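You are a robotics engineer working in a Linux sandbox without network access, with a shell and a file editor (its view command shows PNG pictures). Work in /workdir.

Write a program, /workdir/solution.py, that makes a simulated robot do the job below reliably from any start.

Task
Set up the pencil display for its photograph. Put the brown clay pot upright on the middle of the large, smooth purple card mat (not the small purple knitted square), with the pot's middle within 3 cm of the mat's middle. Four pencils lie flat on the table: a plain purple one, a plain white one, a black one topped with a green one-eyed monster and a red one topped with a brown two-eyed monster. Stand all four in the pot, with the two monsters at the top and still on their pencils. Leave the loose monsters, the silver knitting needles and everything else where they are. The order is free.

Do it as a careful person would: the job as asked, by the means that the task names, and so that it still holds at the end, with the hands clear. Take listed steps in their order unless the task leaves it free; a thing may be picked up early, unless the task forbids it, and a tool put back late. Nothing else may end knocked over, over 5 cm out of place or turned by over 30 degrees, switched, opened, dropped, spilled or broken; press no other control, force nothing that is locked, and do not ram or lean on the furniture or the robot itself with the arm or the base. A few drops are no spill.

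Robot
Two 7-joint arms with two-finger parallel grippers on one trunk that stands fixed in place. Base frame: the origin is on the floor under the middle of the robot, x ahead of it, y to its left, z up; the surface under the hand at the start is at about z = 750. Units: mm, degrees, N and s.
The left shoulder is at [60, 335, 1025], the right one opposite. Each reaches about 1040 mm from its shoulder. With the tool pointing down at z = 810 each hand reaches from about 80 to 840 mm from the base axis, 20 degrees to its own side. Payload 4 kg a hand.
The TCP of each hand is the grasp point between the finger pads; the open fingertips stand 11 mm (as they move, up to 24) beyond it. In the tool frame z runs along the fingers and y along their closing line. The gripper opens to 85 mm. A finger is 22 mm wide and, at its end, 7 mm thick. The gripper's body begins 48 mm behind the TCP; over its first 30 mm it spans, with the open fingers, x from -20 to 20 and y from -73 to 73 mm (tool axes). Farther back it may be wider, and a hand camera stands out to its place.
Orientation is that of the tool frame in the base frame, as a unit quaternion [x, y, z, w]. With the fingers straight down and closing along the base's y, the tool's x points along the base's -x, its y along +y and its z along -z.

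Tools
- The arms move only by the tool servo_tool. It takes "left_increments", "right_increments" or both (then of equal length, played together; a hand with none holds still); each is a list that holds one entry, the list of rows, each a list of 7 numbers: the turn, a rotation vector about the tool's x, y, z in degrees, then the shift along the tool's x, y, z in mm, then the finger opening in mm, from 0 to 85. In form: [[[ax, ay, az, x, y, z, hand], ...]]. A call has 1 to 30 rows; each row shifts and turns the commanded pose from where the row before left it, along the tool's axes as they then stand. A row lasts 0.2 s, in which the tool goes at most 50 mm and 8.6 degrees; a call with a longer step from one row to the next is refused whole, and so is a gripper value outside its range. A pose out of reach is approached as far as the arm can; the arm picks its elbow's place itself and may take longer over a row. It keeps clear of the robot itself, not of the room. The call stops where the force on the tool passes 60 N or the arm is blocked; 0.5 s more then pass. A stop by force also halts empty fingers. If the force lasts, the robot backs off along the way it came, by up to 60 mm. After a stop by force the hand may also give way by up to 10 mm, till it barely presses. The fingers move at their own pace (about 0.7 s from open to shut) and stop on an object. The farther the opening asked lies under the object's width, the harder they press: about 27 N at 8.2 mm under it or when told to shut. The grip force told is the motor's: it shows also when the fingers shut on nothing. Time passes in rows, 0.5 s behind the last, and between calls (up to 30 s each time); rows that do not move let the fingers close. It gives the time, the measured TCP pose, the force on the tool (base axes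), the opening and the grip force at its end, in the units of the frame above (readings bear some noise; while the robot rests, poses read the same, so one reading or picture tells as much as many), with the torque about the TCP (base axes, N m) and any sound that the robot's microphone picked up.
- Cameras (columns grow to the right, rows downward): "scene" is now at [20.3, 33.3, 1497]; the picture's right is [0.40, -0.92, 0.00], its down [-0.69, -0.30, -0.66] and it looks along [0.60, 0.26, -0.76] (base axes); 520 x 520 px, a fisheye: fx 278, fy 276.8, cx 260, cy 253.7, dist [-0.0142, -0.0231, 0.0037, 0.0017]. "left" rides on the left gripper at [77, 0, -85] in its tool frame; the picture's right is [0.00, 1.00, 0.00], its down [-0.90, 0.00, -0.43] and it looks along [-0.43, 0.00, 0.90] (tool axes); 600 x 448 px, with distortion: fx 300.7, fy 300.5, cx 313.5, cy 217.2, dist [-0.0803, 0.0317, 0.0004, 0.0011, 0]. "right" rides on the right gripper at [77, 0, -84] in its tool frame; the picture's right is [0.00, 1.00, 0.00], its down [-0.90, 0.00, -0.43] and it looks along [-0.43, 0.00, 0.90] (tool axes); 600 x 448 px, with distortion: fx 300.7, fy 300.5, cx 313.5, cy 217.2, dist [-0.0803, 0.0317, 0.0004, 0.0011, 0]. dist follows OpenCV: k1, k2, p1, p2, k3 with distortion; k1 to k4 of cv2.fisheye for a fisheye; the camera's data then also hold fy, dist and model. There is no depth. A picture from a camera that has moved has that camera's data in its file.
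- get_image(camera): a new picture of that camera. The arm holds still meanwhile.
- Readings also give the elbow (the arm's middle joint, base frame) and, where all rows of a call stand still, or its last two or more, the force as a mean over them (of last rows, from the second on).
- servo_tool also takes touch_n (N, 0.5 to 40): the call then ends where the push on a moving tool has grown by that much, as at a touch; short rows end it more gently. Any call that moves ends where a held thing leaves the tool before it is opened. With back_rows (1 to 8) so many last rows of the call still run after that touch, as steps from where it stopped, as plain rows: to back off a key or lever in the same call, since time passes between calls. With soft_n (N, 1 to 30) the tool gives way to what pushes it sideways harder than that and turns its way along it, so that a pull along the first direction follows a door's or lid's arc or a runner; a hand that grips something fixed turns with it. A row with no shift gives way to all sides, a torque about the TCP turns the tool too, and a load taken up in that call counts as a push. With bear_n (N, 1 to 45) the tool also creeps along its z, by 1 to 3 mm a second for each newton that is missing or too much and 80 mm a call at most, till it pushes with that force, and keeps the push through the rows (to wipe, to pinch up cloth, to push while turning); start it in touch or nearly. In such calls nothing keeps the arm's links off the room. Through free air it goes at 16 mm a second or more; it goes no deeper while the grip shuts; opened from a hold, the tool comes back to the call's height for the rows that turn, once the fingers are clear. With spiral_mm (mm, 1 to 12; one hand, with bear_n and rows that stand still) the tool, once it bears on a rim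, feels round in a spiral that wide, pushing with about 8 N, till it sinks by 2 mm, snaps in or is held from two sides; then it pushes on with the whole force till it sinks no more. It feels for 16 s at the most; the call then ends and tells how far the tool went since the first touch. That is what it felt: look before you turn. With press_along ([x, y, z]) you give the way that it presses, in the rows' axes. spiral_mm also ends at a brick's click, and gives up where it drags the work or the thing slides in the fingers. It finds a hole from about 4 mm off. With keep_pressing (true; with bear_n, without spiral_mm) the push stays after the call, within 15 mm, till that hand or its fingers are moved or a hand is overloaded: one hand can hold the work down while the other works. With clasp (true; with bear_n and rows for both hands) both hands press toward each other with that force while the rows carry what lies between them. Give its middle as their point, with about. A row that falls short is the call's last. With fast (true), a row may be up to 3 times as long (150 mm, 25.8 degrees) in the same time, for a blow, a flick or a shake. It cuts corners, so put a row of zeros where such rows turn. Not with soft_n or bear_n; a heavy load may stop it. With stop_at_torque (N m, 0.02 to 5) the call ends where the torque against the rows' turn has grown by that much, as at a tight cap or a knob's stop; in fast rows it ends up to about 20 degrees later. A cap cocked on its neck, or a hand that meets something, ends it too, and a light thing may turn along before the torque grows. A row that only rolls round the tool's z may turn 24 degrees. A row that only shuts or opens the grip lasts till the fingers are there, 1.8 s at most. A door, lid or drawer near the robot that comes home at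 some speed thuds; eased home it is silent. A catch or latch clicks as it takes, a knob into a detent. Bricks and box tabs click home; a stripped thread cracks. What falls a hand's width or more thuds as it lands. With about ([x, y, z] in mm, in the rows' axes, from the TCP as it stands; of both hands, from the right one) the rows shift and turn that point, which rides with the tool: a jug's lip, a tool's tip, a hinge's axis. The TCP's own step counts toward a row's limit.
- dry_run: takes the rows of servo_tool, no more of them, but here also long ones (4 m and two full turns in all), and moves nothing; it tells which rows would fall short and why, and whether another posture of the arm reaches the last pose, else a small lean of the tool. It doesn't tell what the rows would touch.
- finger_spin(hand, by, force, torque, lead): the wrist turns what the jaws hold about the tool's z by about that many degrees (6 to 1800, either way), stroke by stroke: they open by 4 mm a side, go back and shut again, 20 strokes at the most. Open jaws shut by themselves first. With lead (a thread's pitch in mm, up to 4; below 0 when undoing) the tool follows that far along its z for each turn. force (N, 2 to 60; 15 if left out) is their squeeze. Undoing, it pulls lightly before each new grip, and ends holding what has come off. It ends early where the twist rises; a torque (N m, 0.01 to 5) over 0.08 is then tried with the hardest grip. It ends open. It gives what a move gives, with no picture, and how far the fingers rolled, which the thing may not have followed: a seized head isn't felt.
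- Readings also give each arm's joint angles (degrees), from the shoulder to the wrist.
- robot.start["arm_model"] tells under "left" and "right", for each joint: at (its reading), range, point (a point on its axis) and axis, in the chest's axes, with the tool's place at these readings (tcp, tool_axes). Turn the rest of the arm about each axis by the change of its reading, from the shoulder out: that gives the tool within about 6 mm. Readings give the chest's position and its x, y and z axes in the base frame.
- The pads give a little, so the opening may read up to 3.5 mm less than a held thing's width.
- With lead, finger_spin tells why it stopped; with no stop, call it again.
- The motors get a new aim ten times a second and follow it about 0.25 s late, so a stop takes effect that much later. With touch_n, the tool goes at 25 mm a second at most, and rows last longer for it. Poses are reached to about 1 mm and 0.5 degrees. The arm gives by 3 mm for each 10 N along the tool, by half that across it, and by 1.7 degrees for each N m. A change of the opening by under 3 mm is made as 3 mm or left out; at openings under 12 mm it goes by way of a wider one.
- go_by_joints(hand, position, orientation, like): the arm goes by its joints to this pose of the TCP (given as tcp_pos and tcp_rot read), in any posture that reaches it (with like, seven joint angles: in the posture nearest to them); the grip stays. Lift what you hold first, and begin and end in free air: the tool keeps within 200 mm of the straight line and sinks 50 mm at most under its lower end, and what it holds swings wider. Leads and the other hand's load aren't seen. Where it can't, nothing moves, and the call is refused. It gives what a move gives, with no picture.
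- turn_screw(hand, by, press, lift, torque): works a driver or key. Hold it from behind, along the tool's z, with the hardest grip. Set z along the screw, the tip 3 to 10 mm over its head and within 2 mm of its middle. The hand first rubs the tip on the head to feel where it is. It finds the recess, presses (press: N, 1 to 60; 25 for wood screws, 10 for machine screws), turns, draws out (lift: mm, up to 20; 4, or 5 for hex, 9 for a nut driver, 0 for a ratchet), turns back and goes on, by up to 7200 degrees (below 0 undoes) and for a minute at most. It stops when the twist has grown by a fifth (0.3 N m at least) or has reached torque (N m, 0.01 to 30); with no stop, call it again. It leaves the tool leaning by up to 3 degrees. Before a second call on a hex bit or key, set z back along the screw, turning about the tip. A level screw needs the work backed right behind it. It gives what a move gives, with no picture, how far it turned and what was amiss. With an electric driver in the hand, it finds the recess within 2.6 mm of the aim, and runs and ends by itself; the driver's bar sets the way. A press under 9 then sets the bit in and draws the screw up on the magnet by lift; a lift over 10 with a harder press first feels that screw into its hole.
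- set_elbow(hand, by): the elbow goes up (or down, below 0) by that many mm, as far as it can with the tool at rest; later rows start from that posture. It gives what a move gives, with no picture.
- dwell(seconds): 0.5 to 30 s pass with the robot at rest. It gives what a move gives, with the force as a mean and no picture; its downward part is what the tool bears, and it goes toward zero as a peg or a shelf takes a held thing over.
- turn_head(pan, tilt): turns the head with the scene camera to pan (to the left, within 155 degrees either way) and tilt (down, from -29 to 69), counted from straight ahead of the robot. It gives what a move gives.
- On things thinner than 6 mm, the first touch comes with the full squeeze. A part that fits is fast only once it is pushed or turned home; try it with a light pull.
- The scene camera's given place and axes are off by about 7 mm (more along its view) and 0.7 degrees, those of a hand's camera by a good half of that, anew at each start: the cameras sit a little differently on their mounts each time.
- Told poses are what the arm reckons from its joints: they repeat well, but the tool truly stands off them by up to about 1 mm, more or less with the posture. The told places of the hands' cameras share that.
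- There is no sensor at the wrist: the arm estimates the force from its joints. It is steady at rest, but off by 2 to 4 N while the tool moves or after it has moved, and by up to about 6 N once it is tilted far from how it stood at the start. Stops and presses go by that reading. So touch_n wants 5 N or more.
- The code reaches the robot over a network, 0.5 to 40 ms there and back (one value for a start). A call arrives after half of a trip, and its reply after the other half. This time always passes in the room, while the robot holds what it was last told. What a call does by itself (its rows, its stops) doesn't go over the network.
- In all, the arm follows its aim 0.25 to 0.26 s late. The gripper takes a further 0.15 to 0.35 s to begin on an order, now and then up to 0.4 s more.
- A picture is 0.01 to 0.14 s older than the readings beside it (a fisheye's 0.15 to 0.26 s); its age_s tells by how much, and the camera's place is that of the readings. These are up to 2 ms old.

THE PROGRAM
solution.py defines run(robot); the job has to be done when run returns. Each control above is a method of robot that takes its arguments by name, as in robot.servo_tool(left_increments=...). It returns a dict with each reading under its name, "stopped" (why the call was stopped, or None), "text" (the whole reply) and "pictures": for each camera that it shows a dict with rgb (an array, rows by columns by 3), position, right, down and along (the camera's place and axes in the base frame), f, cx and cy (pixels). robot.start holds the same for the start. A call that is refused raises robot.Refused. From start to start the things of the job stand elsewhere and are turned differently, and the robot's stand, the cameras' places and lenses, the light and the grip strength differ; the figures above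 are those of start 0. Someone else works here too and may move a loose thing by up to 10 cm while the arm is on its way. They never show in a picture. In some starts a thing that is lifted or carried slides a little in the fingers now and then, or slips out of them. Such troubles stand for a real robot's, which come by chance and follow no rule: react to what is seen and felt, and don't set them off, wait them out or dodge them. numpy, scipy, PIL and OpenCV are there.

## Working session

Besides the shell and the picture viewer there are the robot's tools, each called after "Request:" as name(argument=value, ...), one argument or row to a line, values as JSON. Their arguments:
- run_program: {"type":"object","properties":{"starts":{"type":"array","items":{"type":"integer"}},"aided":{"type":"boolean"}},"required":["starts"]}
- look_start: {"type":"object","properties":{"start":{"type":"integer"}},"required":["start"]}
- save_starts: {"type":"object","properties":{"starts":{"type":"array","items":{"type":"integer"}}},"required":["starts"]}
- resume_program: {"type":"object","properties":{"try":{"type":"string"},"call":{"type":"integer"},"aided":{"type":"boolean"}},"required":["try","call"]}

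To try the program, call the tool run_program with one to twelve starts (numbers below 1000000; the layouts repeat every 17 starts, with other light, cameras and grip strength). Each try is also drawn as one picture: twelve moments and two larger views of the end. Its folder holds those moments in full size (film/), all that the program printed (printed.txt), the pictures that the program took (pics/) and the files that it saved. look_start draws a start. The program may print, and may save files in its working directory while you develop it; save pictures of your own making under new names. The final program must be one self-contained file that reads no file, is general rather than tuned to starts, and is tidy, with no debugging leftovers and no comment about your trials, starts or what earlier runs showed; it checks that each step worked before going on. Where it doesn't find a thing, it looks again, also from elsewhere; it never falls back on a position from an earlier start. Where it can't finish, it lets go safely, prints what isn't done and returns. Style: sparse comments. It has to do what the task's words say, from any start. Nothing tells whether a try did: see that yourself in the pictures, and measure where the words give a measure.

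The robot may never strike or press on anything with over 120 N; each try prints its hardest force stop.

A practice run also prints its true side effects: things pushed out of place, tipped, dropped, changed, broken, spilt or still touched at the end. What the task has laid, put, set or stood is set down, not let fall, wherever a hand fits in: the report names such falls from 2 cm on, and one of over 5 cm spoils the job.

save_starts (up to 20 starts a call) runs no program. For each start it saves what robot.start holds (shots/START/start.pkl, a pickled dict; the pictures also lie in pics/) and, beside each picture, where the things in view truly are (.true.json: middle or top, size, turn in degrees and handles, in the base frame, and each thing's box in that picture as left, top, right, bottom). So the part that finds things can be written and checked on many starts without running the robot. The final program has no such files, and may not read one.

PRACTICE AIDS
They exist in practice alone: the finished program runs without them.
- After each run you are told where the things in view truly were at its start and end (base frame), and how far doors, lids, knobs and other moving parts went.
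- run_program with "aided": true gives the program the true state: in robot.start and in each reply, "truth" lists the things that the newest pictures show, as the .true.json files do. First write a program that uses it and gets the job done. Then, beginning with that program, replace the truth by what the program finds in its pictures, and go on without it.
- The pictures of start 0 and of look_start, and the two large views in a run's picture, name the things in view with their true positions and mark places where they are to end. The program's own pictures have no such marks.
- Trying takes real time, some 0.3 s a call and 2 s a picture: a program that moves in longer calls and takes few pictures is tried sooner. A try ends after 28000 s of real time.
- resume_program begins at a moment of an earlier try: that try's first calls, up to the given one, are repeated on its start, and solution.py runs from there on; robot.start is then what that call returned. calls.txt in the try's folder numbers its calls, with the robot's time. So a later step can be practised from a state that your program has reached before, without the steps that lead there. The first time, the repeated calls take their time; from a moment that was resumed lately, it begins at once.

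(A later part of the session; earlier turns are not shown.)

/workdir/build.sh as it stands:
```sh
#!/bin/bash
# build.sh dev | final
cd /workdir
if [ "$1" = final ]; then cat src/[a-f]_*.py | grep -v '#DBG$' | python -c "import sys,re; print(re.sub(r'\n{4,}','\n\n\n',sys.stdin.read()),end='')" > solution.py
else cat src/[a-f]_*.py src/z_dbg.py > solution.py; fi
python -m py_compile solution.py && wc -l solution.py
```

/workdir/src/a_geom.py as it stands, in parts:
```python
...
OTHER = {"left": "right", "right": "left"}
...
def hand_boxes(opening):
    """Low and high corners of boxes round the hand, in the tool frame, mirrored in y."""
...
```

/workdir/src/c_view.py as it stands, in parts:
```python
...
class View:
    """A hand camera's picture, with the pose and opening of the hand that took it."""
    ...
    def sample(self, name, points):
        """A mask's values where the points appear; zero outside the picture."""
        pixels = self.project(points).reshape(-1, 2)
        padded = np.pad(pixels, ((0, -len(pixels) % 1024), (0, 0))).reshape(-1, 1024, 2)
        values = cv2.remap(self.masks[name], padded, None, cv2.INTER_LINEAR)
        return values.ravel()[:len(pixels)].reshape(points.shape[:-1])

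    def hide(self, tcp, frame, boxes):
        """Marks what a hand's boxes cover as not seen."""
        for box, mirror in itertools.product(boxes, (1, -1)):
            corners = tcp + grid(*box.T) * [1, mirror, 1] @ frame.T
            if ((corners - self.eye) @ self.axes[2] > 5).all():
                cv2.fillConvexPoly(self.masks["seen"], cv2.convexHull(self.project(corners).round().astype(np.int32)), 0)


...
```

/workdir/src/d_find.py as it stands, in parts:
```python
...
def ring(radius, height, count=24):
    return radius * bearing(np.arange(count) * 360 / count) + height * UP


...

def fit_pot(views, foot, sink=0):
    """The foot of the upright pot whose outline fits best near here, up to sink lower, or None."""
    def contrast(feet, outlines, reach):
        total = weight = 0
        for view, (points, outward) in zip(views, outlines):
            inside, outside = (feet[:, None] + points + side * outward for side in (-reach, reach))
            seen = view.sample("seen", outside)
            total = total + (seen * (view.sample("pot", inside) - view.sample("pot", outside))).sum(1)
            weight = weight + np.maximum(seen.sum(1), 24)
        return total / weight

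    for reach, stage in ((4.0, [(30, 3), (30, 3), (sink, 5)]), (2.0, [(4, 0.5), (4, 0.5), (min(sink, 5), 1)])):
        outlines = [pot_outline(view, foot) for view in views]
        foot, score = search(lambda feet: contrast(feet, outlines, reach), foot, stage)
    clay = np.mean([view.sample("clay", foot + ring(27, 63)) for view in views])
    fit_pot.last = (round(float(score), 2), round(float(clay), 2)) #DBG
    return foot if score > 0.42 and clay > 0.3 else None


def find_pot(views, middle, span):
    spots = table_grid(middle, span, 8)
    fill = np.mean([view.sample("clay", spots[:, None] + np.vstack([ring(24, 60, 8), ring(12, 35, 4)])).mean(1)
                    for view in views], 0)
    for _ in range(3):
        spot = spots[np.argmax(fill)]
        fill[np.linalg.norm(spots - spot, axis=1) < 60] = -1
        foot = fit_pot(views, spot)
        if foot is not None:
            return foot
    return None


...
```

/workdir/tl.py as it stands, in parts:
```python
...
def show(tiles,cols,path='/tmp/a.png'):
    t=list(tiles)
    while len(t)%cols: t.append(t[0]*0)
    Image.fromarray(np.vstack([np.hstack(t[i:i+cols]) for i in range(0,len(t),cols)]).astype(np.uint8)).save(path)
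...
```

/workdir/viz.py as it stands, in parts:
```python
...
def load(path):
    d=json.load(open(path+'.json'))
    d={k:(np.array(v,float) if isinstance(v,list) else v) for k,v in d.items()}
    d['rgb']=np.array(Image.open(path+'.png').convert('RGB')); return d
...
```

```bash
cd /workdir && cat src/f_job.py
```

```text
OVERVIEWS = ((400, 0), (620, 0), (850, 0), (420, 220), (420, -220), (650, 220), (650, -220), (850, 150), (850, -150))


class Job:
    def __init__(self, robot):
        self.rig = Rig(robot)
        self.gauge = {hand: [] for hand in HANDS}
        self.calibration = {}
        for hand in HANDS:
            self.calibrate(hand, robot.start["pictures"][hand])
        self.overviews = {}
        self.mat = self.pot = None
        self.standing, self.released = {}, set()
        self.tries = dict.fromkeys(PENCILS, 0)
        self.inspected = False

    def calibrate(self, hand, picture):
        self.gauge[hand].append(View(picture, *self.rig.pose(hand), OPEN))
        self.calibration[hand] = mount_error(self.gauge[hand]), colour_cast(self.gauge[hand])

    def look(self, hand):
        rig = self.rig
        picture = rig.call("get_image", camera=hand)["pictures"][hand]
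        if len(self.gauge[hand]) < 3 and rig.width(hand) > OPEN - 1:
            self.calibrate(hand, picture)
        view = View(picture, *rig.pose(hand), rig.width(hand), *self.calibration[hand])
        view.hide(*rig.pose(OTHER[hand]), hand_boxes(rig.width(OTHER[hand])))
        return view

    def overview(self, spot, hand):
        """A picture from high above this spot of the table."""
        hand = hand if spot[1] == 0 else HANDS[spot[1] < 0]
        eye = np.array([min(spot[0], 620), spot[1] + 40 * SIDE[hand] * (spot[1] == 0), TABLE + 390])
        frame = tool_frame(0, 12 + np.degrees(np.arctan2(spot[0] - eye[0], 390)))
        self.rig.travel(hand, (eye - frame @ CAMERA, frame))
        self.overviews[spot] = self.look(hand)
        return self.overviews[spot]

    def survey(self, name, find, hand):
        """What find sees in the stored overviews or else in new ones, with the view that showed it."""
        for spot in OVERVIEWS:
            try:
                view = self.overviews.get(spot) or self.overview(spot, hand)
            except Trouble:
                continue
            found = find(view)
            if found is not None:
                return found, view
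        self.overviews.clear()
        raise Trouble(f"the {name} is nowhere to be seen")

    def take_post(self, hand, side=48):
        """Brings the camera low beside the mat, where it sees the pot against the backdrop."""
        frame = tool_frame(-SIDE[hand] * (side + 8), 60, camera_up=False)
        eye = at_height(self.mat, TABLE + 175) - 360 * bearing(-SIDE[hand] * side)
        self.rig.travel(hand, (eye - frame @ CAMERA, frame))

    def watch(self, hand, side=48):
        self.take_post(hand, side)
        return self.look(hand)

    def find_mat(self):
        for spot in OVERVIEWS[:3]:
            self.overviews.get(spot) or self.overview(spot, "right")
        self.mat, _ = self.survey("mat", find_mat, "right")
        self.rig.wall, self.rig.middle = self.mat[0] + MAT_SIZE[0] / 2 + 15, self.mat[1]

    def pot_is_placed(self):
        return self.pot is not None and np.linalg.norm(self.pot - self.mat) < (24 if self.standing else 12)

    def reach_pot(self):
        """Brings the open fingers round the pot, looking at every stage."""
        rig = self.rig
        if self.pot is None:
            self.pot, view = self.survey("pot", lambda view: find_pot([view], view.eye + [100, 0, 0], 420), "right")
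        else:
            view = self.last_view
        for _ in range(6):
            grasp = plan_pot_grasp(rig, view, self.pot, self.mat, self.standing)
            if not grasp:
                raise Trouble("the pot cannot be grasped where it stands")
            rig.grip(grasp.hand, OPEN)
            rig.travel(grasp.hand, grasp.backed(150), grasp.backed(0), (grasp.position + self.mat - self.pot, grasp.frame))
            for by in (150, 75, 35, 0):
                stopped = by < 150 and rig.glide(grasp.hand, *grasp.backed(by), pace=12, touch_n=10)
                view = self.look(grasp.hand)
                pot = find_pot([view], self.pot, 140)
                if stopped or pot is None or np.linalg.norm(pot - self.pot) > (12 if by == 150 else 5):
                    break
                grasp.position, self.pot = grasp.position + pot - self.pot, pot
            else:
                return grasp
            rig.glide(grasp.hand, *grasp.backed(150))
            view = self.look(grasp.hand)
            self.pot = find_pot([view], self.pot, 200)
            if self.pot is None:
                self.overviews.clear()
                raise Trouble("the pot is no longer where it was")
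        self.last_view = view
        raise Trouble("the pot does not stay still")

    def place_pot(self):
        rig = self.rig
        grasp = self.reach_pot()
        hand, hang = grasp.hand, self.pot - grasp.position
        self.pot, self.inspected, rig.tall = None, False, None
        try:
            if abs(rig.grip(hand, 0) - POT_WIDTH) > 6:
                raise Trouble("the fingers did not close round the pot")
            target = rig.pose(hand)[0] + hang + 30 * UP
            for _ in range(30):
                stopped = rig.glide(hand, target - hang, grasp.frame, pace=12)
                foot = fit_pot([self.look(hand)], rig.pose(hand)[0] + hang, 30)
                if stopped or foot is None or abs(rig.width(hand) - POT_WIDTH) > 8:
                    raise Trouble("the pot left the fingers")
                slide = foot - rig.pose(hand)[0] - hang
                log('   carry', foot, slide, rig.width(hand)) #DBG
                hang = hang + slide * (np.linalg.norm(slide) > 6)
                here = rig.pose(hand)[0] + hang
                left = np.linalg.norm((self.mat - here)[:2])
                if left < 3:
                    break
                target = at_height(here + (self.mat - here) * min(1, 70 / left) * (here[2] > TABLE + 20), TABLE + 30)
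            self.pot = self.mat
        finally:
            position = rig.pose(hand)[0]
            if abs(rig.width(hand) - POT_WIDTH) < 8:
                rig.lower(hand, TABLE - 4 - hang[2])
            rig.grip(hand, OPEN)
            grasp.position = rig.pose(hand)[0]
            rig.glide(hand, *grasp.backed(60), pace=12)
            rig.glide(hand, *grasp.backed(170))
            self.last_view = self.look(hand)
            self.pot = find_pot([self.last_view], position, 160)
            if self.pot is None:
                self.overviews.clear()

    def inspect(self):
        """Finds the pot, the mat and the pencils that stand in the pot, from both sides."""
        rig = self.rig
        rig.tall = self.pot[:2]
        for hand in sorted(HANDS, key=lambda h: -rig.pose(h)[0][0]):
            rig.grip(hand, OPEN)
            self.take_post(hand)
        views = [self.look(hand) for hand in HANDS]
        self.last_view, self.watched = views[0], dict(zip(HANDS, views))
        self.pot = find_pot(views, self.pot, 140)
        if self.pot is None:
            self.overviews.clear()
            raise Trouble("the pot is not seen upright on the mat")
        mats = [mat for mat in map(find_mat, views) if mat is not None]
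        if mats and np.linalg.norm(np.mean(mats, 0) - self.mat) > 12:
            self.mat = np.mean(mats, 0)
        self.standing = {}
        for side in (None, 15, 30):
            if side:
                views.append(self.watch(HANDS[side > 20], side))
            for pencil in self.released - set(self.standing):
                line = find_standing(views, pencil, self.pot)
                log('   standing?', pencil.colour, find_standing.last) #DBG
                if line:
                    self.standing[pencil] = line
            if len(self.standing) == len(self.released):
                break
        self.released, self.inspected = set(self.standing), True

    def reach_pencil(self, pencil):
        """Brings the open fingertips down to the table round a lying pencil, looking at every stage."""
        rig = self.rig

        def find(view, span=420, middle=None):
            fit = find_lying(view, pencil, view.eye + [100, 0, 0] if middle is None else middle, span)
            return fit[1:] if fit and fit[0] > 0.3 else None

        line, view = self.survey(f"{pencil.colour} pencil", find, pencil.hand)
        balls, planned = display_balls(self.pot, self.standing), None
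        for _ in range(8):
            grasp = plan_pencil_grasp(rig, view, pencil, line, balls, self.tries[pencil] - 1)
            if not grasp:
                raise Trouble(f"the {pencil.colour} pencil cannot be grasped where it lies")
            hand = grasp.hand
            rig.grip(hand, grasp.opening)
            rig.travel(hand, grasp.backed(125), grasp.backed(0))
            if planned and planned.hand == hand and np.linalg.norm(planned.position - grasp.position) < 25 \
                    and angle_between(planned.frame, grasp.frame) < 10:
                line = self.descend(grasp, pencil, line)
                if line:
                    return grasp, line
                rig.glide(hand, *grasp.backed(125))
            planned, view = grasp, self.look(hand)
            line = find(view, 220, grasp.position)
            if line is None:
                break
        self.overviews.clear()
        raise Trouble(f"the {pencil.colour} pencil is no longer where it was")

    def descend(self, grasp, pencil, line):
        """The pencil's line once the fingertips touch the table, or None if it is not between them."""
        rig, hand = self.rig, grasp.hand
        for by in (55, 16, 0):
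            if by:
                stopped = rig.glide(hand, *grasp.backed(by), pace=15, touch_n=8)
            else:
                rig.glide(hand, grasp.position + 7 * UP, grasp.frame, pace=5, touch_n=8)
                rig.lower(hand, grasp.position[2] - 7)
                stopped = rig.pose(hand)[0][2] > grasp.position[2] + 3.5
                log('   touch', rig.pose(hand)[0] - grasp.position) #DBG
                rig.shift(hand, 0.7 * UP)
            spot = line[0] + pencil.grip * line[1]
            fit = fit_lying(self.look(hand), pencil, spot, azimuth(line[1]), pencil.grip, 0)
            log('   descend', by, fit_lying.last[-1], fit and fit[1] + pencil.grip * fit[2] - spot) #DBG
            if stopped or not fit:
                return None
            aside = (fit[1] + pencil.grip * fit[2] - spot) @ grasp.frame[:, 1]
            if abs(aside) > 5 or abs(wrap(azimuth(fit[2]) - azimuth(line[1]))) > 5:
                return None
            grasp.position, line = grasp.position + aside * grasp.frame[:, 1] * (by > 0), fit[1:]
        return line

    def hold(self, hand, pencil, held):
        ends = np.array([0, pencil.shaft + 2 * MONSTER * bool(pencil.monster)])
        self.rig.load[hand] = held[0] + ends[:, None] * held[1]

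    def let_go(self, hand, opening):
        self.rig.grip(hand, opening)
        self.rig.load[hand] = np.zeros((0, 3))

    def holds_pencil(self, hand):
        return self.rig.opening[hand] == 0 and 3.5 < self.rig.width(hand) < 10

    def move_pencil(self, pencil):
        """Picks the pencil up and stands it in the pot, or lays it down again if it sits badly in the fingers."""
        rig = self.rig
        grasp, (tip, axis) = self.reach_pencil(pencil)
        hand = grasp.hand
        rig.grip(hand, 0)
        position, frame = rig.pose(hand)
        self.held = (tip - position) @ frame * [1, 0, 1], unit(axis @ frame * [1, 0, 1])
        log('   held', self.held, rig.width(hand)) #DBG
        try:
            if not self.holds_pencil(hand):
                self.let_go(hand, grasp.opening)
            self.hold(hand, pencil, self.held)
            rig.glide(hand, *grasp.backed(110 if pencil.monster else 145), pace=15)
            if not self.holds_pencil(hand):
                raise Trouble(f"the {pencil.colour} pencil is not in the fingers")
            self.stand(hand, pencil)
        finally:
            if self.holds_pencil(hand):
                self.lay_down(hand, pencil)
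            self.let_go(hand, OPEN)
            if pencil not in self.released:
                self.overviews.clear()

    def see_held(self, hand, pencil):
        """Measures the held pencil with the other hand's camera; tells whether it or the pot has shifted."""
        if not self.holds_pencil(hand):
            raise Trouble(f"the {pencil.colour} pencil left the fingers")
        view = self.watch(OTHER[hand])
        held, before = find_held(view, pencil, *self.rig.pose(hand), self.held), self.held
        log('   see_held', find_held.last) #DBG
        if held is None:
            raise Trouble(f"the {pencil.colour} pencil is not seen in the fingers")
        self.held = held
        self.hold(hand, pencil, held)
        pots = [find_pot([v], self.pot, 140) for v in (self.watched[OTHER[hand]], view)]
        drift = np.zeros(3) if pots[0] is None or pots[1] is None else pots[1] - pots[0]
        log('   drift', drift) #DBG
        if np.linalg.norm(drift) > 10:
            self.pot, self.watched[OTHER[hand]], self.inspected = self.pot + drift, view, False
            self.standing = {other: (tip + drift, axis) for other, (tip, axis) in self.standing.items()}
            return True
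        return held[1] @ before[1] < np.cos(np.radians(6)) or np.linalg.norm(held[0] - before[0]) > 16

    def stand(self, hand, pencil):
        rig, jams = self.rig, 0
        for _ in range(6):
            plan = plan_insertion(rig, hand, pencil, self.held, self.pot, self.standing, jams + (self.tries[pencil] > 2))
            if not plan:
                raise Trouble(f"the {pencil.colour} pencil sits badly in the fingers")
            frame, way = plan
            rig.travel(hand, *[(tip - frame @ self.held[0], frame) for tip in way[[0, 2, 4]]])
            if self.see_held(hand, pencil):
                continue
            self.inspected = False
            try:
                for tip, pace, check in zip(way[1:], (20, 10, 8, 5), (True, False, True, False)):
                    goal = tip - frame @ self.held[0]
                    if rig.glide(hand, goal, frame, pace, touch_n=6):
                        rig.glide(hand, goal, frame, 3, touch_n=5)
                    short = np.linalg.norm(rig.pose(hand)[0] - goal)
                    jams += short > 15
                    if short > 15 or check and self.see_held(hand, pencil):
                        break
                else:
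                    if not self.holds_pencil(hand):
                        raise Trouble(f"the {pencil.colour} pencil left the fingers")
                    self.let_go(hand, 22)
                    return
            finally:
                self.withdraw(hand, pencil, way[0] - way[1])
        raise Trouble(f"the {pencil.colour} pencil does not go into the pot")

    def withdraw(self, hand, pencil, away):
        """Leaves the pot, drawing the pencil out first if it is still held."""
        rig = self.rig
        position, frame = rig.pose(hand)
        if self.holds_pencil(hand):
            tip, axis = position + frame @ self.held[0], frame @ self.held[1]
            if axis[2] > 0.7 and tip[2] < TABLE + POT_HEIGHT:
                rig.shift(hand, axis * (TABLE + POT_HEIGHT + 6 - tip[2]) / axis[2], pace=8)
            rise = shortfall((rig.pose(hand)[0] + frame @ self.held[0])[2], TABLE + POT_HEIGHT + 40)
            rig.shift(hand, rise * UP, pace=12)
        if self.holds_pencil(hand):
            rig.shift(hand, away, pace=15)
        else:
            self.released.add(pencil)
            self.let_go(hand, 22)
            rig.shift(hand, -40 * frame[:, 2], pace=10)
            rig.shift(hand, -90 * frame[:, 2] + 20 * UP)

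    def lay_down(self, hand, pencil):
        rig = self.rig
        place = plan_lay_down(rig, self.table_views, hand, pencil, self.held)
        if not place:
            raise Trouble("there is no place to lay the pencil")
        rig.travel(hand, (place.position + 130 * UP, place.frame), place.backed(0))
        rig.glide(hand, place.position + 50 * UP, pace=10, touch_n=6)
        rig.lower(hand, TABLE + 10)
        rig.shift(hand, 1.5 * UP)
        self.let_go(hand, place.opening)
        rig.glide(hand, *place.backed(125), pace=15)

    def step(self):
        """Does the next thing that is needed; false once there is none."""
        if self.mat is None:
            self.find_mat()
            self.table_views = list(self.overviews.values())
        elif not self.pot_is_placed():
            self.place_pot()
        elif not self.inspected:
            self.inspect()
        else:
            waiting = [pencil for pencil in PENCILS if pencil not in self.standing and self.tries[pencil] < 6]
            if not waiting:
                return False
            self.tries[waiting[0]] += 1
            self.move_pencil(waiting[0])
        return True

    def finish(self):
        for hand in HANDS:
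            self.rig.park(hand)
        undone = [f"the {pencil.colour} pencil is not in the pot" for pencil in PENCILS if pencil not in self.standing]
        if self.mat is None or not self.pot_is_placed():
            undone.insert(0, "the pot is not on the middle of the mat")
        print("Not done: " + "; ".join(undone) if undone else "The display is set up.")


def run(robot):
    job, troubles = Job(robot), 0
    job.rig.park("left")
    for _ in range(60):
        try:
            if troubles > 14 or not job.step():
                break
        except (Trouble, robot.Refused) as trouble:
            troubles += 1
            print(f"Looking again: {trouble}")
            log('TROUBLE', trouble) #DBG
    job.finish()
```

```bash
cd /workdir && python - <<'E'
import re
p='src/d_find.py'; s=open(p).read()
s=s.replace('''    clay = np.mean([view.sample("clay", foot + ring(27, 63)) for view in views])''','''    clay = clay_share(views, foot[None])[0]''')
s=s.replace('''def fit_pot(views, foot, sink=0):''','''def clay_share(views, feet):
    body = np.vstack([ring(24, 60, 8), ring(12, 35, 4), ring(20, 45, 6)])
    return np.mean([view.sample("clay", feet[:, None] + body).mean(1) for view in views], 0)


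def fit_pot(views, foot, sink=0):''')
s=s.replace('''    fill = np.mean([view.sample("clay", spots[:, None] + np.vstack([ring(24, 60, 8), ring(12, 35, 4)])).mean(1)
                    for view in views], 0)
''','''    fill = clay_share(views, spots)
''')
open(p,'w').write(s)
E
cat tl.py t_pot.py; time python t_pot.py | tail -40
```

```text
import pickle,glob,sys,time,json,numpy as np,cv2
from PIL import Image
np.set_printoptions(precision=1,suppress=True,linewidth=200)
def log(*a): print(*a)
exec(''.join(open(f).read() for f in sorted(glob.glob('/workdir/src/[a-w]_*.py'))))
def V(f):
    p,st,tr=pickle.load(open(f,'rb')); h=f[:-4].split('_')[-1]
    v=View(p,np.array(st[h+'_tcp_pos']),Rotation.from_quat(st[h+'_tcp_rot']).as_matrix(),st[h+'_grip_width']); v.truth=tr; v.hand=h; v.file=f; v.st=st
    return v
def find(tr,name,L=None):
    for t in tr:
        if t['name']==name and 'centre' in t and (L is None or t['size'][2]==L): return t
def show(tiles,cols,path='/tmp/a.png'):
    t=list(tiles)
    while len(t)%cols: t.append(t[0]*0)
    Image.fromarray(np.vstack([np.hstack(t[i:i+cols]) for i in range(0,len(t),cols)]).astype(np.uint8)).save(path)
CAL=pickle.load(open('/workdir/cal.pkl','rb')); TINT={}
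def VC(f):
    p,st,tr=pickle.load(open(f,'rb')); h=f[:-4].split('_')[-1]; run='/'.join(f.split('/')[:2]); s=int(run.split('start')[1])
    if (s,h) not in TINT: TINT[s,h]=colour_cast([View(pickle.load(open(f'shots/{s}/start.pkl','rb'))['pictures'][h],np.zeros(3),np.eye(3),85)])
    v=View(p,np.array(st[h+'_tcp_pos']),Rotation.from_quat(st[h+'_tcp_rot']).as_matrix(),st[h+'_grip_width'],CAL[run,h],TINT[s,h]); v.truth=tr; v.hand=h; v.file=f; v.st=st
    return v
SPEC={'white':('blunt pencil',160,None),'purple':('blunt pencil',150,None),'black':('pencil',135,'one-eyed monster topper'),'red':('pencil',157,'two-eyed monster topper')}
from tl import *
from collections import defaultdict
R=defaultdict(list); M=defaultdict(list); t0=time.time(); n=0
for f in sorted(glob.glob('runs/00[67]_start*/*t.pkl')):
    tag=f.split('/')[-1].split('_')[1]
    if any(x in tag for x in('own','held','potup','potover')): continue
    v=VC(f); p=find(v.truth,'clay pot'); n+=1
    k=tag if 'pot' in tag else 'watch' if any(x in tag for x in('over','in','after')) else 'other'
    g=find_pot([v],v.eye+[150,0,0],400)
    if g is None:
        if p and k!='other': print('miss',f)
    elif not p: print('false',f,g,fit_pot.last)
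    else:
        e=g[:2]-p['centre'][:2]; R[k].append([*e,np.hypot(*e),fit_pot.last[0]*100,fit_pot.last[1]*100])
        if np.hypot(*e)>8: print('off',f,e,fit_pot.last)
    m=find_mat(v); t=find(v.truth,'display mat')
    if m is not None: M[k].append(m[:2]-t['centre'][:2])
    elif k in('watch','potdone'): print('no mat',f)
print((time.time()-t0)/n)
for k,a in R.items(): a=np.array(a); print(k,len(a),a.mean(0),a.std(0),a.min(0),a.max(0))
for k,a in M.items(): a=np.array(a); print('mat',k,len(a),a.mean(0),a.std(0),a.min(0),a.max(0))
off runs/006_start0/10_whiteover_left.pkl [ 4.8 -7.3] (0.68, 0.88)
off runs/006_start0/29_redafter_left.pkl [ 4.8 -6.6] (0.6, 0.87)
off runs/006_start1/16_whiteafter_left.pkl [ 6.2 -5.8] (0.6, 0.86)
off runs/006_start1/25_purpleafter_left.pkl [ 5.8 -5.6] (0.57, 0.85)
off runs/006_start1/31_redin_left.pkl [ 5.8 -5.5] (0.56, 0.8)
off runs/006_start1/32_redafter_left.pkl [ 5.8 -5.5] (0.56, 0.89)
off runs/006_start1/41_blackafter_left.pkl [ 7.  -7.2] (0.55, 0.9)
off runs/006_start2/14_whiteafter_right.pkl [8.7 6.9] (0.57, 0.9)
off runs/006_start2/18_purpleover_right.pkl [9.1 7.3] (0.58, 0.89)
off runs/006_start2/20_purplein_right.pkl [8.6 7.2] (0.53, 0.88)
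off runs/006_start2/21_purpleafter_right.pkl [8.6 6.8] (0.52, 0.91)
off runs/006_start2/30_redafter_right.pkl [8.2 6.8] (0.49, 0.91)
off runs/006_start2/34_blackover_right.pkl [8.2 6.8] (0.48, 0.91)
off runs/006_start2/36_blackin_right.pkl [7.7 7.3] (0.47, 0.74)
off runs/006_start2/37_blackafter_right.pkl [8.2 6.8] (0.51, 0.92)
no mat runs/006_start3/13_whiteafter_left.pkl
no mat runs/006_start3/22_redover_left.pkl
no mat runs/006_start3/24_redin_left.pkl
no mat runs/006_start3/25_redafter_left.pkl
no mat runs/006_start3/34_blackafter_left.pkl
miss runs/007_start11/05_potpre_left.pkl
miss runs/007_start3/04_potapp_right.pkl
0.044330121662123086
potpre 17 [-0.3 -0.2  0.9 96.8 94.9] [ 0.7  0.6  0.5 12.7  8. ] [-1.9 -1.5  0.3 46.  67. ] [  1.1   1.3   2.3 100.  100. ]
potat 6 [ 0.9  0.5  1.2 95.  97.7] [0.6 0.4 0.5 3.7 2.1] [-0.  -0.1  0.3 89.  94. ] [  1.5   1.    1.7 100.  100. ]
potdone 16 [ 0.3  0.5  1.5 87.  71.7] [1.1 1.  0.7 5.2 9.5] [-2.2 -2.1  0.5 78.  60. ] [ 2.   1.8  2.7 93.  93. ]
watch 236 [ 1.5 -0.7  4.2 63.2 83.8] [3.  3.4 2.4 8.8 5.5] [-4.5 -7.3  0.  42.  70. ] [ 9.1  7.3 11.6 88.  99. ]
other 1 [-1.9  1.5  2.4 91.  90. ] [0. 0. 0. 0. 0.] [-1.9  1.5  2.4 91.  90. ] [-1.9  1.5  2.4 91.  90. ]
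potapp 33 [-0.1 -0.   1.2 98.1 93.6] [1.2 0.7 0.6 7.3 6.9] [-2.  -1.3  0.1 58.  64. ] [  2.    1.8   2.2 100.  100. ]
mat potpre 18 [0.1 0.6] [1.5 1.5] [-3.1 -2.5] [2.7 2.8]
mat potdone 16 [-0.4 -0.1] [1.1 1.4] [-3.  -2.7] [1.5 2.7]
mat watch 231 [-0.1 -0.9] [2.9 3. ] [-5.7 -7.2] [6.2 7.4]
mat potapp 9 [-0.5  0.3] [2.5 1.8] [-7.5 -2.5] [1.2 3.1]
real	0m20.434s
user	0m40.250s
sys	0m0.253s
```

```bash
cd /workdir && sed -i 's/score > 0.42 and clay > 0.3/score > 0.36 and clay > 0.5/' src/d_find.py && python t_pot.py | grep -v '^off' | tail -20; ./build.sh dev
```

```text
no mat runs/006_start3/13_whiteafter_left.pkl
no mat runs/006_start3/22_redover_left.pkl
no mat runs/006_start3/24_redin_left.pkl
no mat runs/006_start3/25_redafter_left.pkl
no mat runs/006_start3/34_blackafter_left.pkl
miss runs/007_start11/05_potpre_left.pkl
miss runs/007_start3/04_potapp_right.pkl
0.04546631747930586
potpre 17 [-0.3 -0.2  0.9 96.8 94.9] [ 0.7  0.6  0.5 12.7  8. ] [-1.9 -1.5  0.3 46.  67. ] [  1.1   1.3   2.3 100.  100. ]
potat 6 [ 0.9  0.5  1.2 95.  97.7] [0.6 0.4 0.5 3.7 2.1] [-0.  -0.1  0.3 89.  94. ] [  1.5   1.    1.7 100.  100. ]
potdone 16 [ 0.3  0.5  1.5 87.  71.7] [1.1 1.  0.7 5.2 9.5] [-2.2 -2.1  0.5 78.  60. ] [ 2.   1.8  2.7 93.  93. ]
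watch 236 [ 1.4 -0.7  4.2 63.  83.8] [3.1 3.4 2.4 9.  5.6] [-9.2 -7.3  0.  37.  66. ] [ 9.1  7.3 11.6 88.  99. ]
other 1 [-1.9  1.5  2.4 91.  90. ] [0. 0. 0. 0. 0.] [-1.9  1.5  2.4 91.  90. ] [-1.9  1.5  2.4 91.  90. ]
potapp 33 [-0.1 -0.   1.2 98.1 93.6] [1.2 0.7 0.6 7.3 6.9] [-2.  -1.3  0.1 58.  64. ] [  2.    1.8   2.2 100.  100. ]
mat potpre 18 [0.1 0.6] [1.5 1.5] [-3.1 -2.5] [2.7 2.8]
mat potdone 16 [-0.4 -0.1] [1.1 1.4] [-3.  -2.7] [1.5 2.7]
mat watch 231 [-0.1 -0.9] [2.9 3. ] [-5.7 -7.2] [6.2 7.4]
mat potapp 9 [-0.5  0.3] [2.5 1.8] [-7.5 -2.5] [1.2 3.1]
1244 solution.py
```

Request:
run_program(
  starts=[0],
  aided=true,
)

```text
start 0: the program ran to its end; ended at 636 s after 318 calls; force stops 0; side effects: none; picture: runs/008_start0/film.png
truly, at the start (base frame, mm): clay pot middle [573.0, -104.0, 783.0], turned -60.0 degrees; display mat middle [836.0, 0.0, 751.0], turned -90.0 degrees; blunt pencil middle [520.0, 115.0, 754.0], turned -90.0 degrees; clay pot top [573.0, -104.0, 755.0], turned -60.0 degrees; blunt pencil middle [440.0, -140.0, 754.0], turned -90.0 degrees; pencil middle [413.0, 36.0, 761.0], turned -14.0 degrees; pencil middle [309.0, -25.0, 759.0], turned -92.0 degrees; three-eyed monster topper middle [538.0, -211.0, 771.0], turned -76.0 degrees; eyeless monster topper middle [535.0, -309.0, 766.0], turned -98.0 degrees; shaggy monster topper middle [638.0, -235.0, 773.0], turned -110.0 degrees; one-eyed monster topper middle [403.0, -26.0, 765.0], turned -14.0 degrees; row counter button middle [560.0, 235.0, 774.0], slid to -0.0 (shut 0.0, open 4.0); eyeless monster topper middle [629.0, -305.0, 766.0], turned -80.0 degrees; row counter middle [570.0, 235.0, 761.0], turned -90.0 degrees; yarn oddment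 middle [520.0, 300.0, 766.0], turned -90.0 degrees; yarn strand middle [634.0, 145.0, 751.0]
truly, at the end (base frame, mm): clay pot middle [840.0, 2.0, 784.0], turned -59.0 degrees; display mat middle [836.0, 0.0, 751.0], turned -90.0 degrees; blunt pencil middle [863.0, -2.0, 820.0], turned 173.0 degrees; clay pot top [840.0, 2.0, 756.0], turned -59.0 degrees; blunt pencil middle [501.0, -60.0, 754.0], turned 164.0 degrees; pencil middle [843.0, -17.0, 813.0], turned -13.0 degrees; pencil middle [843.0, 25.0, 821.0], turned 112.0 degrees; knitting mill crank middle [590.0, 431.0, 918.0], turned to 0.0 degrees (shut 0.0, open 360.0); needle ring middle [590.0, 545.0, 901.0], turned to 0.0 degrees (shut 0.0, open 360.0); yarn oddment middle [520.0, 300.0, 766.0], turned -90.0 degrees; eyeless monster topper middle [535.0, -309.0, 766.0], turned -98.0 degrees; yarn oddment middle [580.0, 312.0, 766.0], turned -40.0 degrees; knitted square middle [526.0, -434.0, 753.0], its own corners [[487.0, -381.0, 754.0], [494.0, -481.0, 753.0], [563.0, -487.0, 753.0], [556.0, -387.0, 753.0]], 100% lying open; three-eyed monster topper middle [538.0, -211.0, 771.0], turned -76.0 degrees; row counter middle [570.0, 235.0, 761.0], turned -90.0 degrees; eyeless monster topper middle [629.0, -305.0, 766.0], turned -80.0 degrees
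truly, parts that move: row counter button slides from 0 (shut) to 4 (open) mm: -0 at the start, -0 to -0 on the way, -0 at the end; knitting mill crank turns from 0 (shut) to 360 (open) degrees: 0 at the start, 0 to 0 on the way, 0 at the end; needle ring turns from 0 (shut) to 360 (open) degrees: 0 at the start, 0 to 0 on the way, 0 at the end
Looking again: the white pencil is not seen in the fingers
Looking again: the white pencil is not seen in the fingers
Looking again: the white pencil is not seen in the fingers
Looking again: the white pencil is not seen in the fingers
Looking again: the white pencil is not seen in the fingers
Looking again: the white pencil is not seen in the fingers
Not done: the white pencil is not in the pot
```

```bash
cd /workdir; ls runs/008_start0 | head -30; cut -c1-220 runs/008_start0/log.txt | head -90
```

```text
001_overview_right.pkl
002_overview_right.pkl
003_overview_right.pkl
004_reach_pot_right.pkl
005_reach_pot_right.pkl
006_reach_pot_right.pkl
007_reach_pot_right.pkl
008_place_pot_right.pkl
009_place_pot_right.pkl
010_place_pot_right.pkl
011_place_pot_right.pkl
012_place_pot_right.pkl
013_place_pot_right.pkl
014_place_pot_right.pkl
015_inspect_left.pkl
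016_inspect_right.pkl
017_reach_pencil_right.pkl
018_descend_right.pkl
019_descend_right.pkl
020_descend_right.pkl
021_see_held_left.pkl
022_overview_right.pkl
023_reach_pencil_right.pkl
024_descend_right.pkl
025_descend_right.pkl
026_descend_right.pkl
027_see_held_left.pkl
028_overview_right.pkl
029_reach_pencil_right.pkl
030_descend_right.pkl
   t8 left travel [ 430.  340. 1090.] 1 [-30.  10. -34.  89.   6.  83.  -4.] dq3 far336
> find_mat t8 cpu1
   t19 right travel [ 342.  -40. 1041.] 1 [ 27.  11. -30.  98.  17.  67. -63.] dq4 far186
  look 1 overview right t19  pot(573,-104,783)/0 white(440,-140,754)/90 purple(520,115,754)/90 black(413,36,761)/82 red(309,-25,759)/84
   t22 right travel [ 562.  -40. 1041.] 1 [ 17.  34. -31.  67.  26.  75. -47.] dq1 far194
  look 2 overview right t22  pot(573,-104,783)/0 white(440,-140,754)/90 purple(520,115,754)/90 black(413,36,761)/82 red(309,-25,759)/84
   t25 right travel [ 620.  -40. 1026.] 1 [ 15.  30. -37.  92.  68.  49. -85.] dq1 far205
  look 3 overview right t25  pot(573,-104,783)/0 white(440,-140,754)/90 purple(520,115,754)/90 black(413,36,761)/82 red(309,-25,759)/84
   = mat [837.    1.9 750. ] pot None []
> place_pot t25 cpu2
   plan cost -0.3 best -0.3
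   t28 right travel [ 523. -122.  927.] 1 [-23.  41. -74. 126. 104.  46. -97.] dq1 far304
  look 4 reach_pot right t28  pot(573,-104,783)/0 white(440,-140,754)/90 purple(520,115,754)/90 black(413,36,761)/82 red(309,-25,759)/84
  look 5 reach_pot right t31  pot(573,-104,783)/0 white(440,-140,754)/90 purple(520,115,754)/90 black(413,36,761)/82 red(309,-25,759)/84
  look 6 reach_pot right t34  pot(573,-104,783)/0 white(440,-140,754)/90 purple(520,115,754)/90 black(413,36,761)/82 red(309,-25,759)/84
  look 7 reach_pot right t36  pot(573,-104,783)/0 white(440,-140,754)/90 purple(520,115,754)/90 black(413,36,761)/82 red(309,-25,759)/84
  look 8 place_pot right t38  pot(573,-104,813)/0 white(440,-140,754)/90 purple(520,115,754)/90 black(413,36,761)/82 red(309,-25,759)/84
   carry [ 572.6 -104.1  784.6] [0.5 0.  5. ] 65.2
  look 9 place_pot right t40  pot(638,-77,814)/0 white(440,-140,754)/90 purple(520,115,754)/90 black(413,36,761)/82 red(309,-25,759)/84
   carry [638.  -76.9 784.1] [1. 0. 4.] 65.2
  look 10 place_pot right t42  pot(703,-52,814)/0 white(440,-140,754)/90 purple(520,115,754)/90 black(413,36,761)/82 red(309,-25,759)/84
   carry [701.3 -52.7 786.2] [-1.  -0.5  6. ] 65.2
  look 11 place_pot right t44  pot(768,-25,808)/0 white(440,-140,754)/90 purple(520,115,754)/90 black(413,36,761)/82 red(309,-25,759)/84
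   carry [767.9 -24.5 775.2] [ 2.   1.5 -5. ] 65.2
  look 12 place_pot right t46  pot(832,0,807)/0 white(440,-140,754)/90 purple(520,115,754)/90 black(413,36,761)/82 red(309,-25,759)/84
   carry [831.8   0.3 778.9] [ 1.5  0.5 -1. ] 65.2
  look 13 place_pot right t47  pot(839,2,807)/0 white(440,-140,754)/90 purple(520,115,754)/90 black(413,36,761)/82 red(309,-25,759)/84
   carry [837.9   1.8 779.6] [0.5 0.5 0. ] 65.2
   stopped: stopped in row 11 (right hand): the force on the tool changed by as much as was asked; the
  look 14 place_pot right t54  pot(840,2,784)/0 white(440,-140,754)/90 purple(520,115,754)/90 black(413,36,761)/82 red(309,-25,759)/84
   = mat [837.    1.9 750. ] pot [840.    2.9 750. ] []
> inspect t54 cpu2
   t65 right travel [ 659. -173.  949.] 3 [-26.  42. -27. 104. -80.  36. -46.] dq1 far406
   t70 left travel [659. 177. 949.] 2 [-26.  42. -26. 103. -79.  37. -47.] dq1 far228
  look 15 inspect left t70  pot(840,2,784)/0 white(440,-140,754)/90 purple(520,115,754)/90 black(413,36,761)/82 red(309,-25,759)/84
  look 16 inspect right t70  pot(840,2,784)/0 white(440,-140,754)/90 purple(520,115,754)/90 black(413,36,761)/82 red(309,-25,759)/84
   = mat [837.    1.9 750. ] pot [841.   -2.6 750. ] []
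> move_pencil white t70 cpu3
   plan cost 0.0 best 0.0
   t80 right travel [ 441. -120.  899.] 2 [  3.  32. -38. 101.  24.  56.  40.] dq2 far170
  look 17 reach_pencil right t80  pot(840,2,784)/0 white(440,-140,754)/90 purple(520,115,754)/90 black(413,36,761)/82 red(309,-25,759)/84
   plan cost 0.0 best 0.0
  look 18 descend right t83  pot(840,2,784)/0 white(440,-140,754)/90 purple(520,115,754)/90 black(413,36,761)/82 red(309,-25,759)/84
   descend 55 (0.68, 0.93, 1.0) [ 0.5 -1.   0. ]
  look 19 descend right t86  pot(840,2,784)/0 white(440,-140,754)/90 purple(520,115,754)/90 black(413,36,761)/82 red(309,-25,759)/84
   descend 16 (0.56, 0.81, 1.0) [1. 0. 0.]
   stopped: stopped in row 5 (right hand): the force on the tool changed by as much as was asked; the 
   touch [ 0.9  1.  -0.5]
  look 20 descend right t89  pot(840,2,784)/0 white(440,-140,754)/90 purple(520,115,754)/90 black(413,36,761)/82 red(309,-25,759)/84
   descend 0 (0.65, 0.97, 0.9) [-0.5  0.   0. ]
   held (array([-100.9,   -0. ,   20.7]), array([1., 0., 0.])) 7.9
> stand right white t93 cpu4
   insertion [ 0  5 20] [0. 0. 0.]
   plan cost 0.0 best 0.0
   t100 right travel [757. -23. 961.] 3 [  5.  49. -36.  98. -32. -38.  50.] dq2 far93
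  look 21 see_held left t100  pot(840,2,784)/0 white(769,-20,934)/24 purple(520,115,754)/90 black(413,36,761)/82 red(309,-25,759)/84
   see_held (array([-77.,   0.,  52.]), -0.08, 0.0, 0.0)
> lay_down right white t100 cpu4
   plan cost 0.0 best 0.0
   t112 right travel [500. -60. 908.] 3 [  13.   39.  -31.   83.   21.   64. -138.] dq0 far116
   stopped: stopped in row 20 (right hand): the force on the tool changed by as much as was asked; the
TROUBLE the white pencil is not seen in the fingers
> move_pencil white t127 cpu4
   t132 right travel [ 342.  -40. 1041.] 1 [ 24.  11. -35.  98.  18.  67. -64.] dq1 far224
  look 22 overview right t132  pot(840,2,784)/0 white(500,-40,754)/90 purple(520,115,754)/90 black(413,36,761)/82 red(309,-25,759)/84
   plan cost 0.0 best 0.0
   t138 right travel [500. -49. 899.] 1 [  15.   40.  -31.   82.   22.   64. -140.] dq0 far115
  look 23 reach_pencil right t138  pot(840,2,784)/0 white(500,-40,754)/90 purple(520,115,754)/90 black(413,36,761)/82 red(309,-25,759)/84
   plan cost 0.0 best 0.0
  look 24 descend right t142  pot(840,2,784)/0 white(500,-40,754)/90 purple(520,115,754)/90 black(413,36,761)/82 red(309,-25,759)/84
   descend 55 (0.7, 0.96, 1.0) [0. 0. 0.]
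  look 25 descend right t144  pot(840,2,784)/0 white(500,-40,754)/90 purple(520,115,754)/90 black(413,36,761)/82 red(309,-25,759)/84
   descend 16 (0.57, 0.82, 1.0) [0. 0. 0.]
   stopped: stopped in row 5 (right hand): the force on the tool changed by as much as was asked; the 
   touch [ 0.8  0.3 -0.3]
  look 26 descend right t147  pot(840,2,784)/0 white(500,-40,754)/90 purple(520,115,754)/90 black(413,36,761)/82 red(309,-25,759)/84
   descend 0 (0.66, 0.91, 1.0) [0. 0. 0.]
   held (array([-89.6,  -0. ,  21.7]), array([ 1.,  0., -0.])) 7.9
> stand right white t151 cpu5
   insertion [ 0  5 20] [0. 0. 0.]
   plan cost 0.0 best 0.0
   t163 right travel [753. -25. 950.] 3 [  4.  50. -36.  99. -32. -39.  50.] dq2 far94
  look 27 see_held left t163  pot(840,2,784)/0 white(768,-20,933)/24 purple(520,115,754)/90 black(413,36,761)/82 red(309,-25,759)/84
   see_held (array([-84.,   0.,  64.]), -0.09, 0.0, 0.0)
> lay_down right white t163 cpu5
   plan cost 0.0 best 0.0
   t175 right travel [500. -60. 908.] 3 [  13.   39.  -31.   83.   21.   64. -138.] dq0 far126
   stopped: stopped in row 21 (right hand): the force on the tool changed by as much as was asked; the
TROUBLE the white pencil is not seen in the fingers
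> move_pencil white t190 cpu6
```

View /workdir/runs/008_start0/film.png

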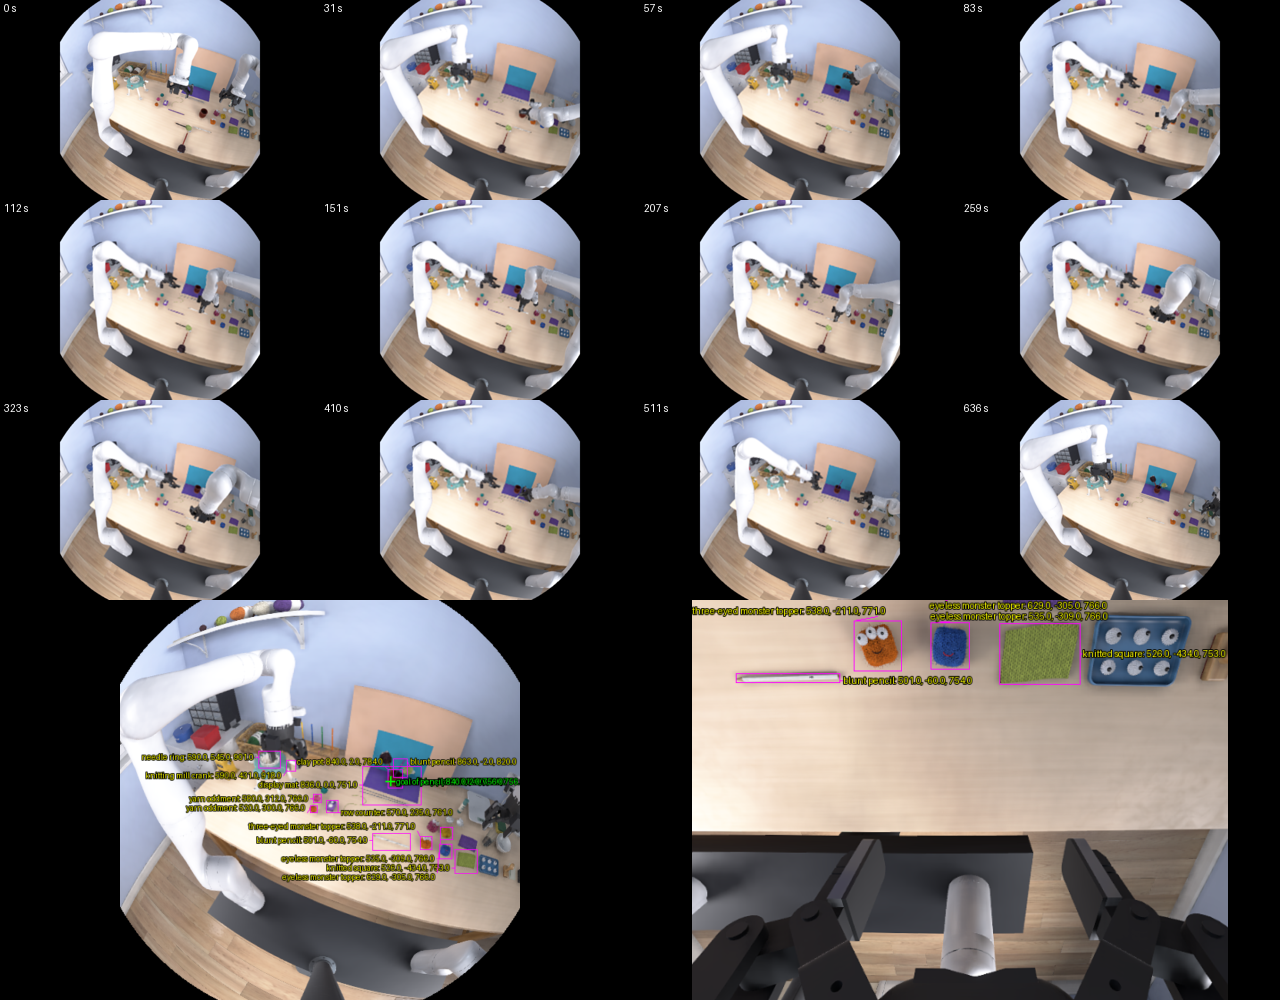

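```bash
cd /workdir && cat >> tl.py <<'E'
def W(f):
    p,st,tr,cal=pickle.load(open(f,'rb')); h=f[:-4].split('_')[-1]
    pose=lambda h:(np.array(st[h+'_tcp_pos']),Rotation.from_quat(st[h+'_tcp_rot']).as_matrix())
    v=View(p,*pose(h),st[h+'_grip_width'],*cal); v.other=pose(OTHER[h]); v.hide(*v.other,hand_boxes(st[OTHER[h]+'_grip_width'])); v.truth=tr; v.hand=h; v.file=f; v.st=st
    return v
E
cat > lk.py <<'E'
# lk.py RUN COLS n1 n2 ... : montage of looks -> /tmp/a.png   (n+mask adds a mask tile)
from tl import *
run=sys.argv[1]; tiles=[]
for a in sys.argv[3:]:
    r=run
    if ':' in a: r,a=a.split(':')
    n,*ms=a.split('+'); f=glob.glob(f'runs/{r}/{int(n):03d}_*.pkl')[0]; v=W(f)
    im=v.picture['rgb'].copy(); cv2.putText(im,f[5:],(5,15),0,0.5,(255,0,0),1); tiles.append(im)
    for m in ms: tiles.append(np.repeat(np.clip(v.masks[m]*170,0,255)[...,None],3,2))
show(tiles,int(sys.argv[2]))
E
python lk.py 008_start0 2 21+seen 27+white; grep -n "see_held\|insertion\|standing\|drift\|^>" runs/008_start0/log.txt | tail -60 | cut -c1-200
```

```text
160:> stand right white t341 cpu9
161:   insertion [10  5 20] [0. 0. 0.]
164:  look 45 see_held left t353  pot(840,2,784)/0 white(763,-14,932)/24 purple(520,115,754)/90 black(413,36,761)/82 red(309,-25,759)/84
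165:   see_held (array([-76.,   0.,  55.]), -0.09, 0.0, 0.05)
166:> lay_down right white t353 cpu9
171:> move_pencil white t380 cpu9
187:> stand right white t404 cpu10
188:   insertion [-10   5  20] [2. 0. 0.]
191:  look 51 see_held left t416  pot(840,2,784)/0 white(770,-26,933)/24 purple(520,115,754)/90 black(413,36,761)/82 red(309,-25,759)/84
192:   see_held (array([ 70.,   0., -64.]), -0.09, 0.0, 0.0)
193:> lay_down right white t416 cpu11
198:> move_pencil purple t442 cpu11
214:> stand left purple t469 cpu11
215:   insertion [ 0  5 20] [0. 0. 0.]
219:  look 57 see_held right t488  pot(840,2,784)/0 white(501,-60,754)/90 purple(770,26,928)/24 black(413,36,761)/82 red(309,-25,759)/84
220:   see_held (array([0., 2., 3.]), 0.57, 0.96, 0.82)
221:   drift [ 0.  -0.5  0. ]
222:  look 58 see_held right t494  pot(840,2,784)/0 white(501,-60,754)/90 purple(877,-14,927)/24 black(413,36,761)/82 red(309,-25,759)/84
223:   see_held (array([ 0.,  1., -4.]), 0.4, 0.81, 0.72)
224:   drift [ 0.  -0.5  0. ]
225:  look 59 see_held right t497  pot(840,2,784)/0 white(501,-60,754)/90 purple(877,-13,873)/24 black(413,36,761)/82 red(309,-25,759)/84
226:   see_held (array([1., 1., 4.]), 0.36, 0.69, 0.82)
227:   drift [ 0.  -0.5  0. ]
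228:> withdraw left purple t501 cpu12
229:> inspect t506 cpu12
233:   standing? purple (array([-16.5,  10. ,  20. ,  -6. ,   0. ]), 0.53, array([90., 66.], dtype=float32), array([0, 0]))
235:> move_pencil red t513 cpu12
249:> stand right red t538 cpu13
250:   insertion [ 0  5 30] [0.  0.6 0. ]
253:  look 66 see_held left t545  pot(840,2,784)/0 white(501,-60,754)/90 purple(860,-6,818)/35 black(413,36,761)/82 red(744,-19,932)/24
254:   see_held (array([ 0. , -0.5, -5. ]), 0.81, 0.96, 0.73)
255:   drift [ 0.5 -0.5  0. ]
256:  look 67 see_held left t550  pot(840,2,784)/0 white(501,-60,754)/90 purple(860,-6,818)/35 black(413,36,761)/82 red(843,36,922)/24
257:   see_held (array([ 1. , -1.5,  3. ]), 0.82, 0.94, 0.77)
258:   drift [ 0.5 -0.5  0. ]
259:  look 68 see_held left t553  pot(840,2,784)/0 white(501,-60,754)/90 purple(860,-6,818)/35 black(413,36,761)/82 red(843,39,875)/24
260:   see_held (array([-2.,  1., -1.]), 0.8, 0.94, 0.73)
261:   drift [-4.5  4.5  0. ]
262:> withdraw right red t557 cpu13
263:> inspect t562 cpu13
267:   standing? red (array([ -8. , -18.5,   3. ,  22. ,   4. ]), 0.91, array([94., 80.], dtype=float32), array([100., 100.], dtype=float32))
268:   standing? purple (array([-10.,  18.,  21.,  -2.,   0.]), 0.61, array([92., 79.], dtype=float32), array([0, 0]))
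270:> move_pencil black t570 cpu14
284:> stand left black t592 cpu14
285:   insertion [-20   5  30] [3.2 0.1 0. ]
288:  look 75 see_held right t600  pot(840,2,784)/0 white(501,-60,754)/90 purple(862,-3,820)/33 black(739,20,922)/24 red(844,25,821)/35
289:   see_held (array([ 2. , -0.5, -4. ]), 0.7, 0.94, 0.59)
290:   drift [-1.5 -1.   0. ]
291:  look 76 see_held right t605  pot(840,2,784)/0 white(501,-60,754)/90 purple(862,-3,820)/33 black(836,-35,914)/24 red(844,25,821)/35
292:   see_held (array([-1. ,  0.5,  2. ]), 0.77, 1.0, 0.64)
293:   drift [-1.5 -1.   0. ]
294:  look 77 see_held right t608  pot(840,2,784)/0 white(501,-60,754)/90 purple(862,-3,820)/33 black(837,-38,865)/23 red(844,25,821)/35
295:   see_held (array([0., 0., 4.]), 0.59, 0.72, 0.64)
296:   drift [-0.5  0.   0. ]
297:> withdraw left black t612 cpu15
298:> inspect t617 cpu15
302:   standing? red (array([ -8., -17.,   2.,  22.,   0.]), 0.88, array([92., 74.], dtype=float32), array([100., 100.], dtype=float32))
303:   standing? purple (array([-13.,  15.,  20.,  -3.,   0.]), 0.26, array([93.,  9.], dtype=float32), array([0, 0]))
304:   standing? black (array([ 13.,  13.,   3., -21.,   8.]), 0.74, array([100.,  48.], dtype=float32), array([100.,  80.], dtype=float32))
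306:> finish t624 cpu16
```

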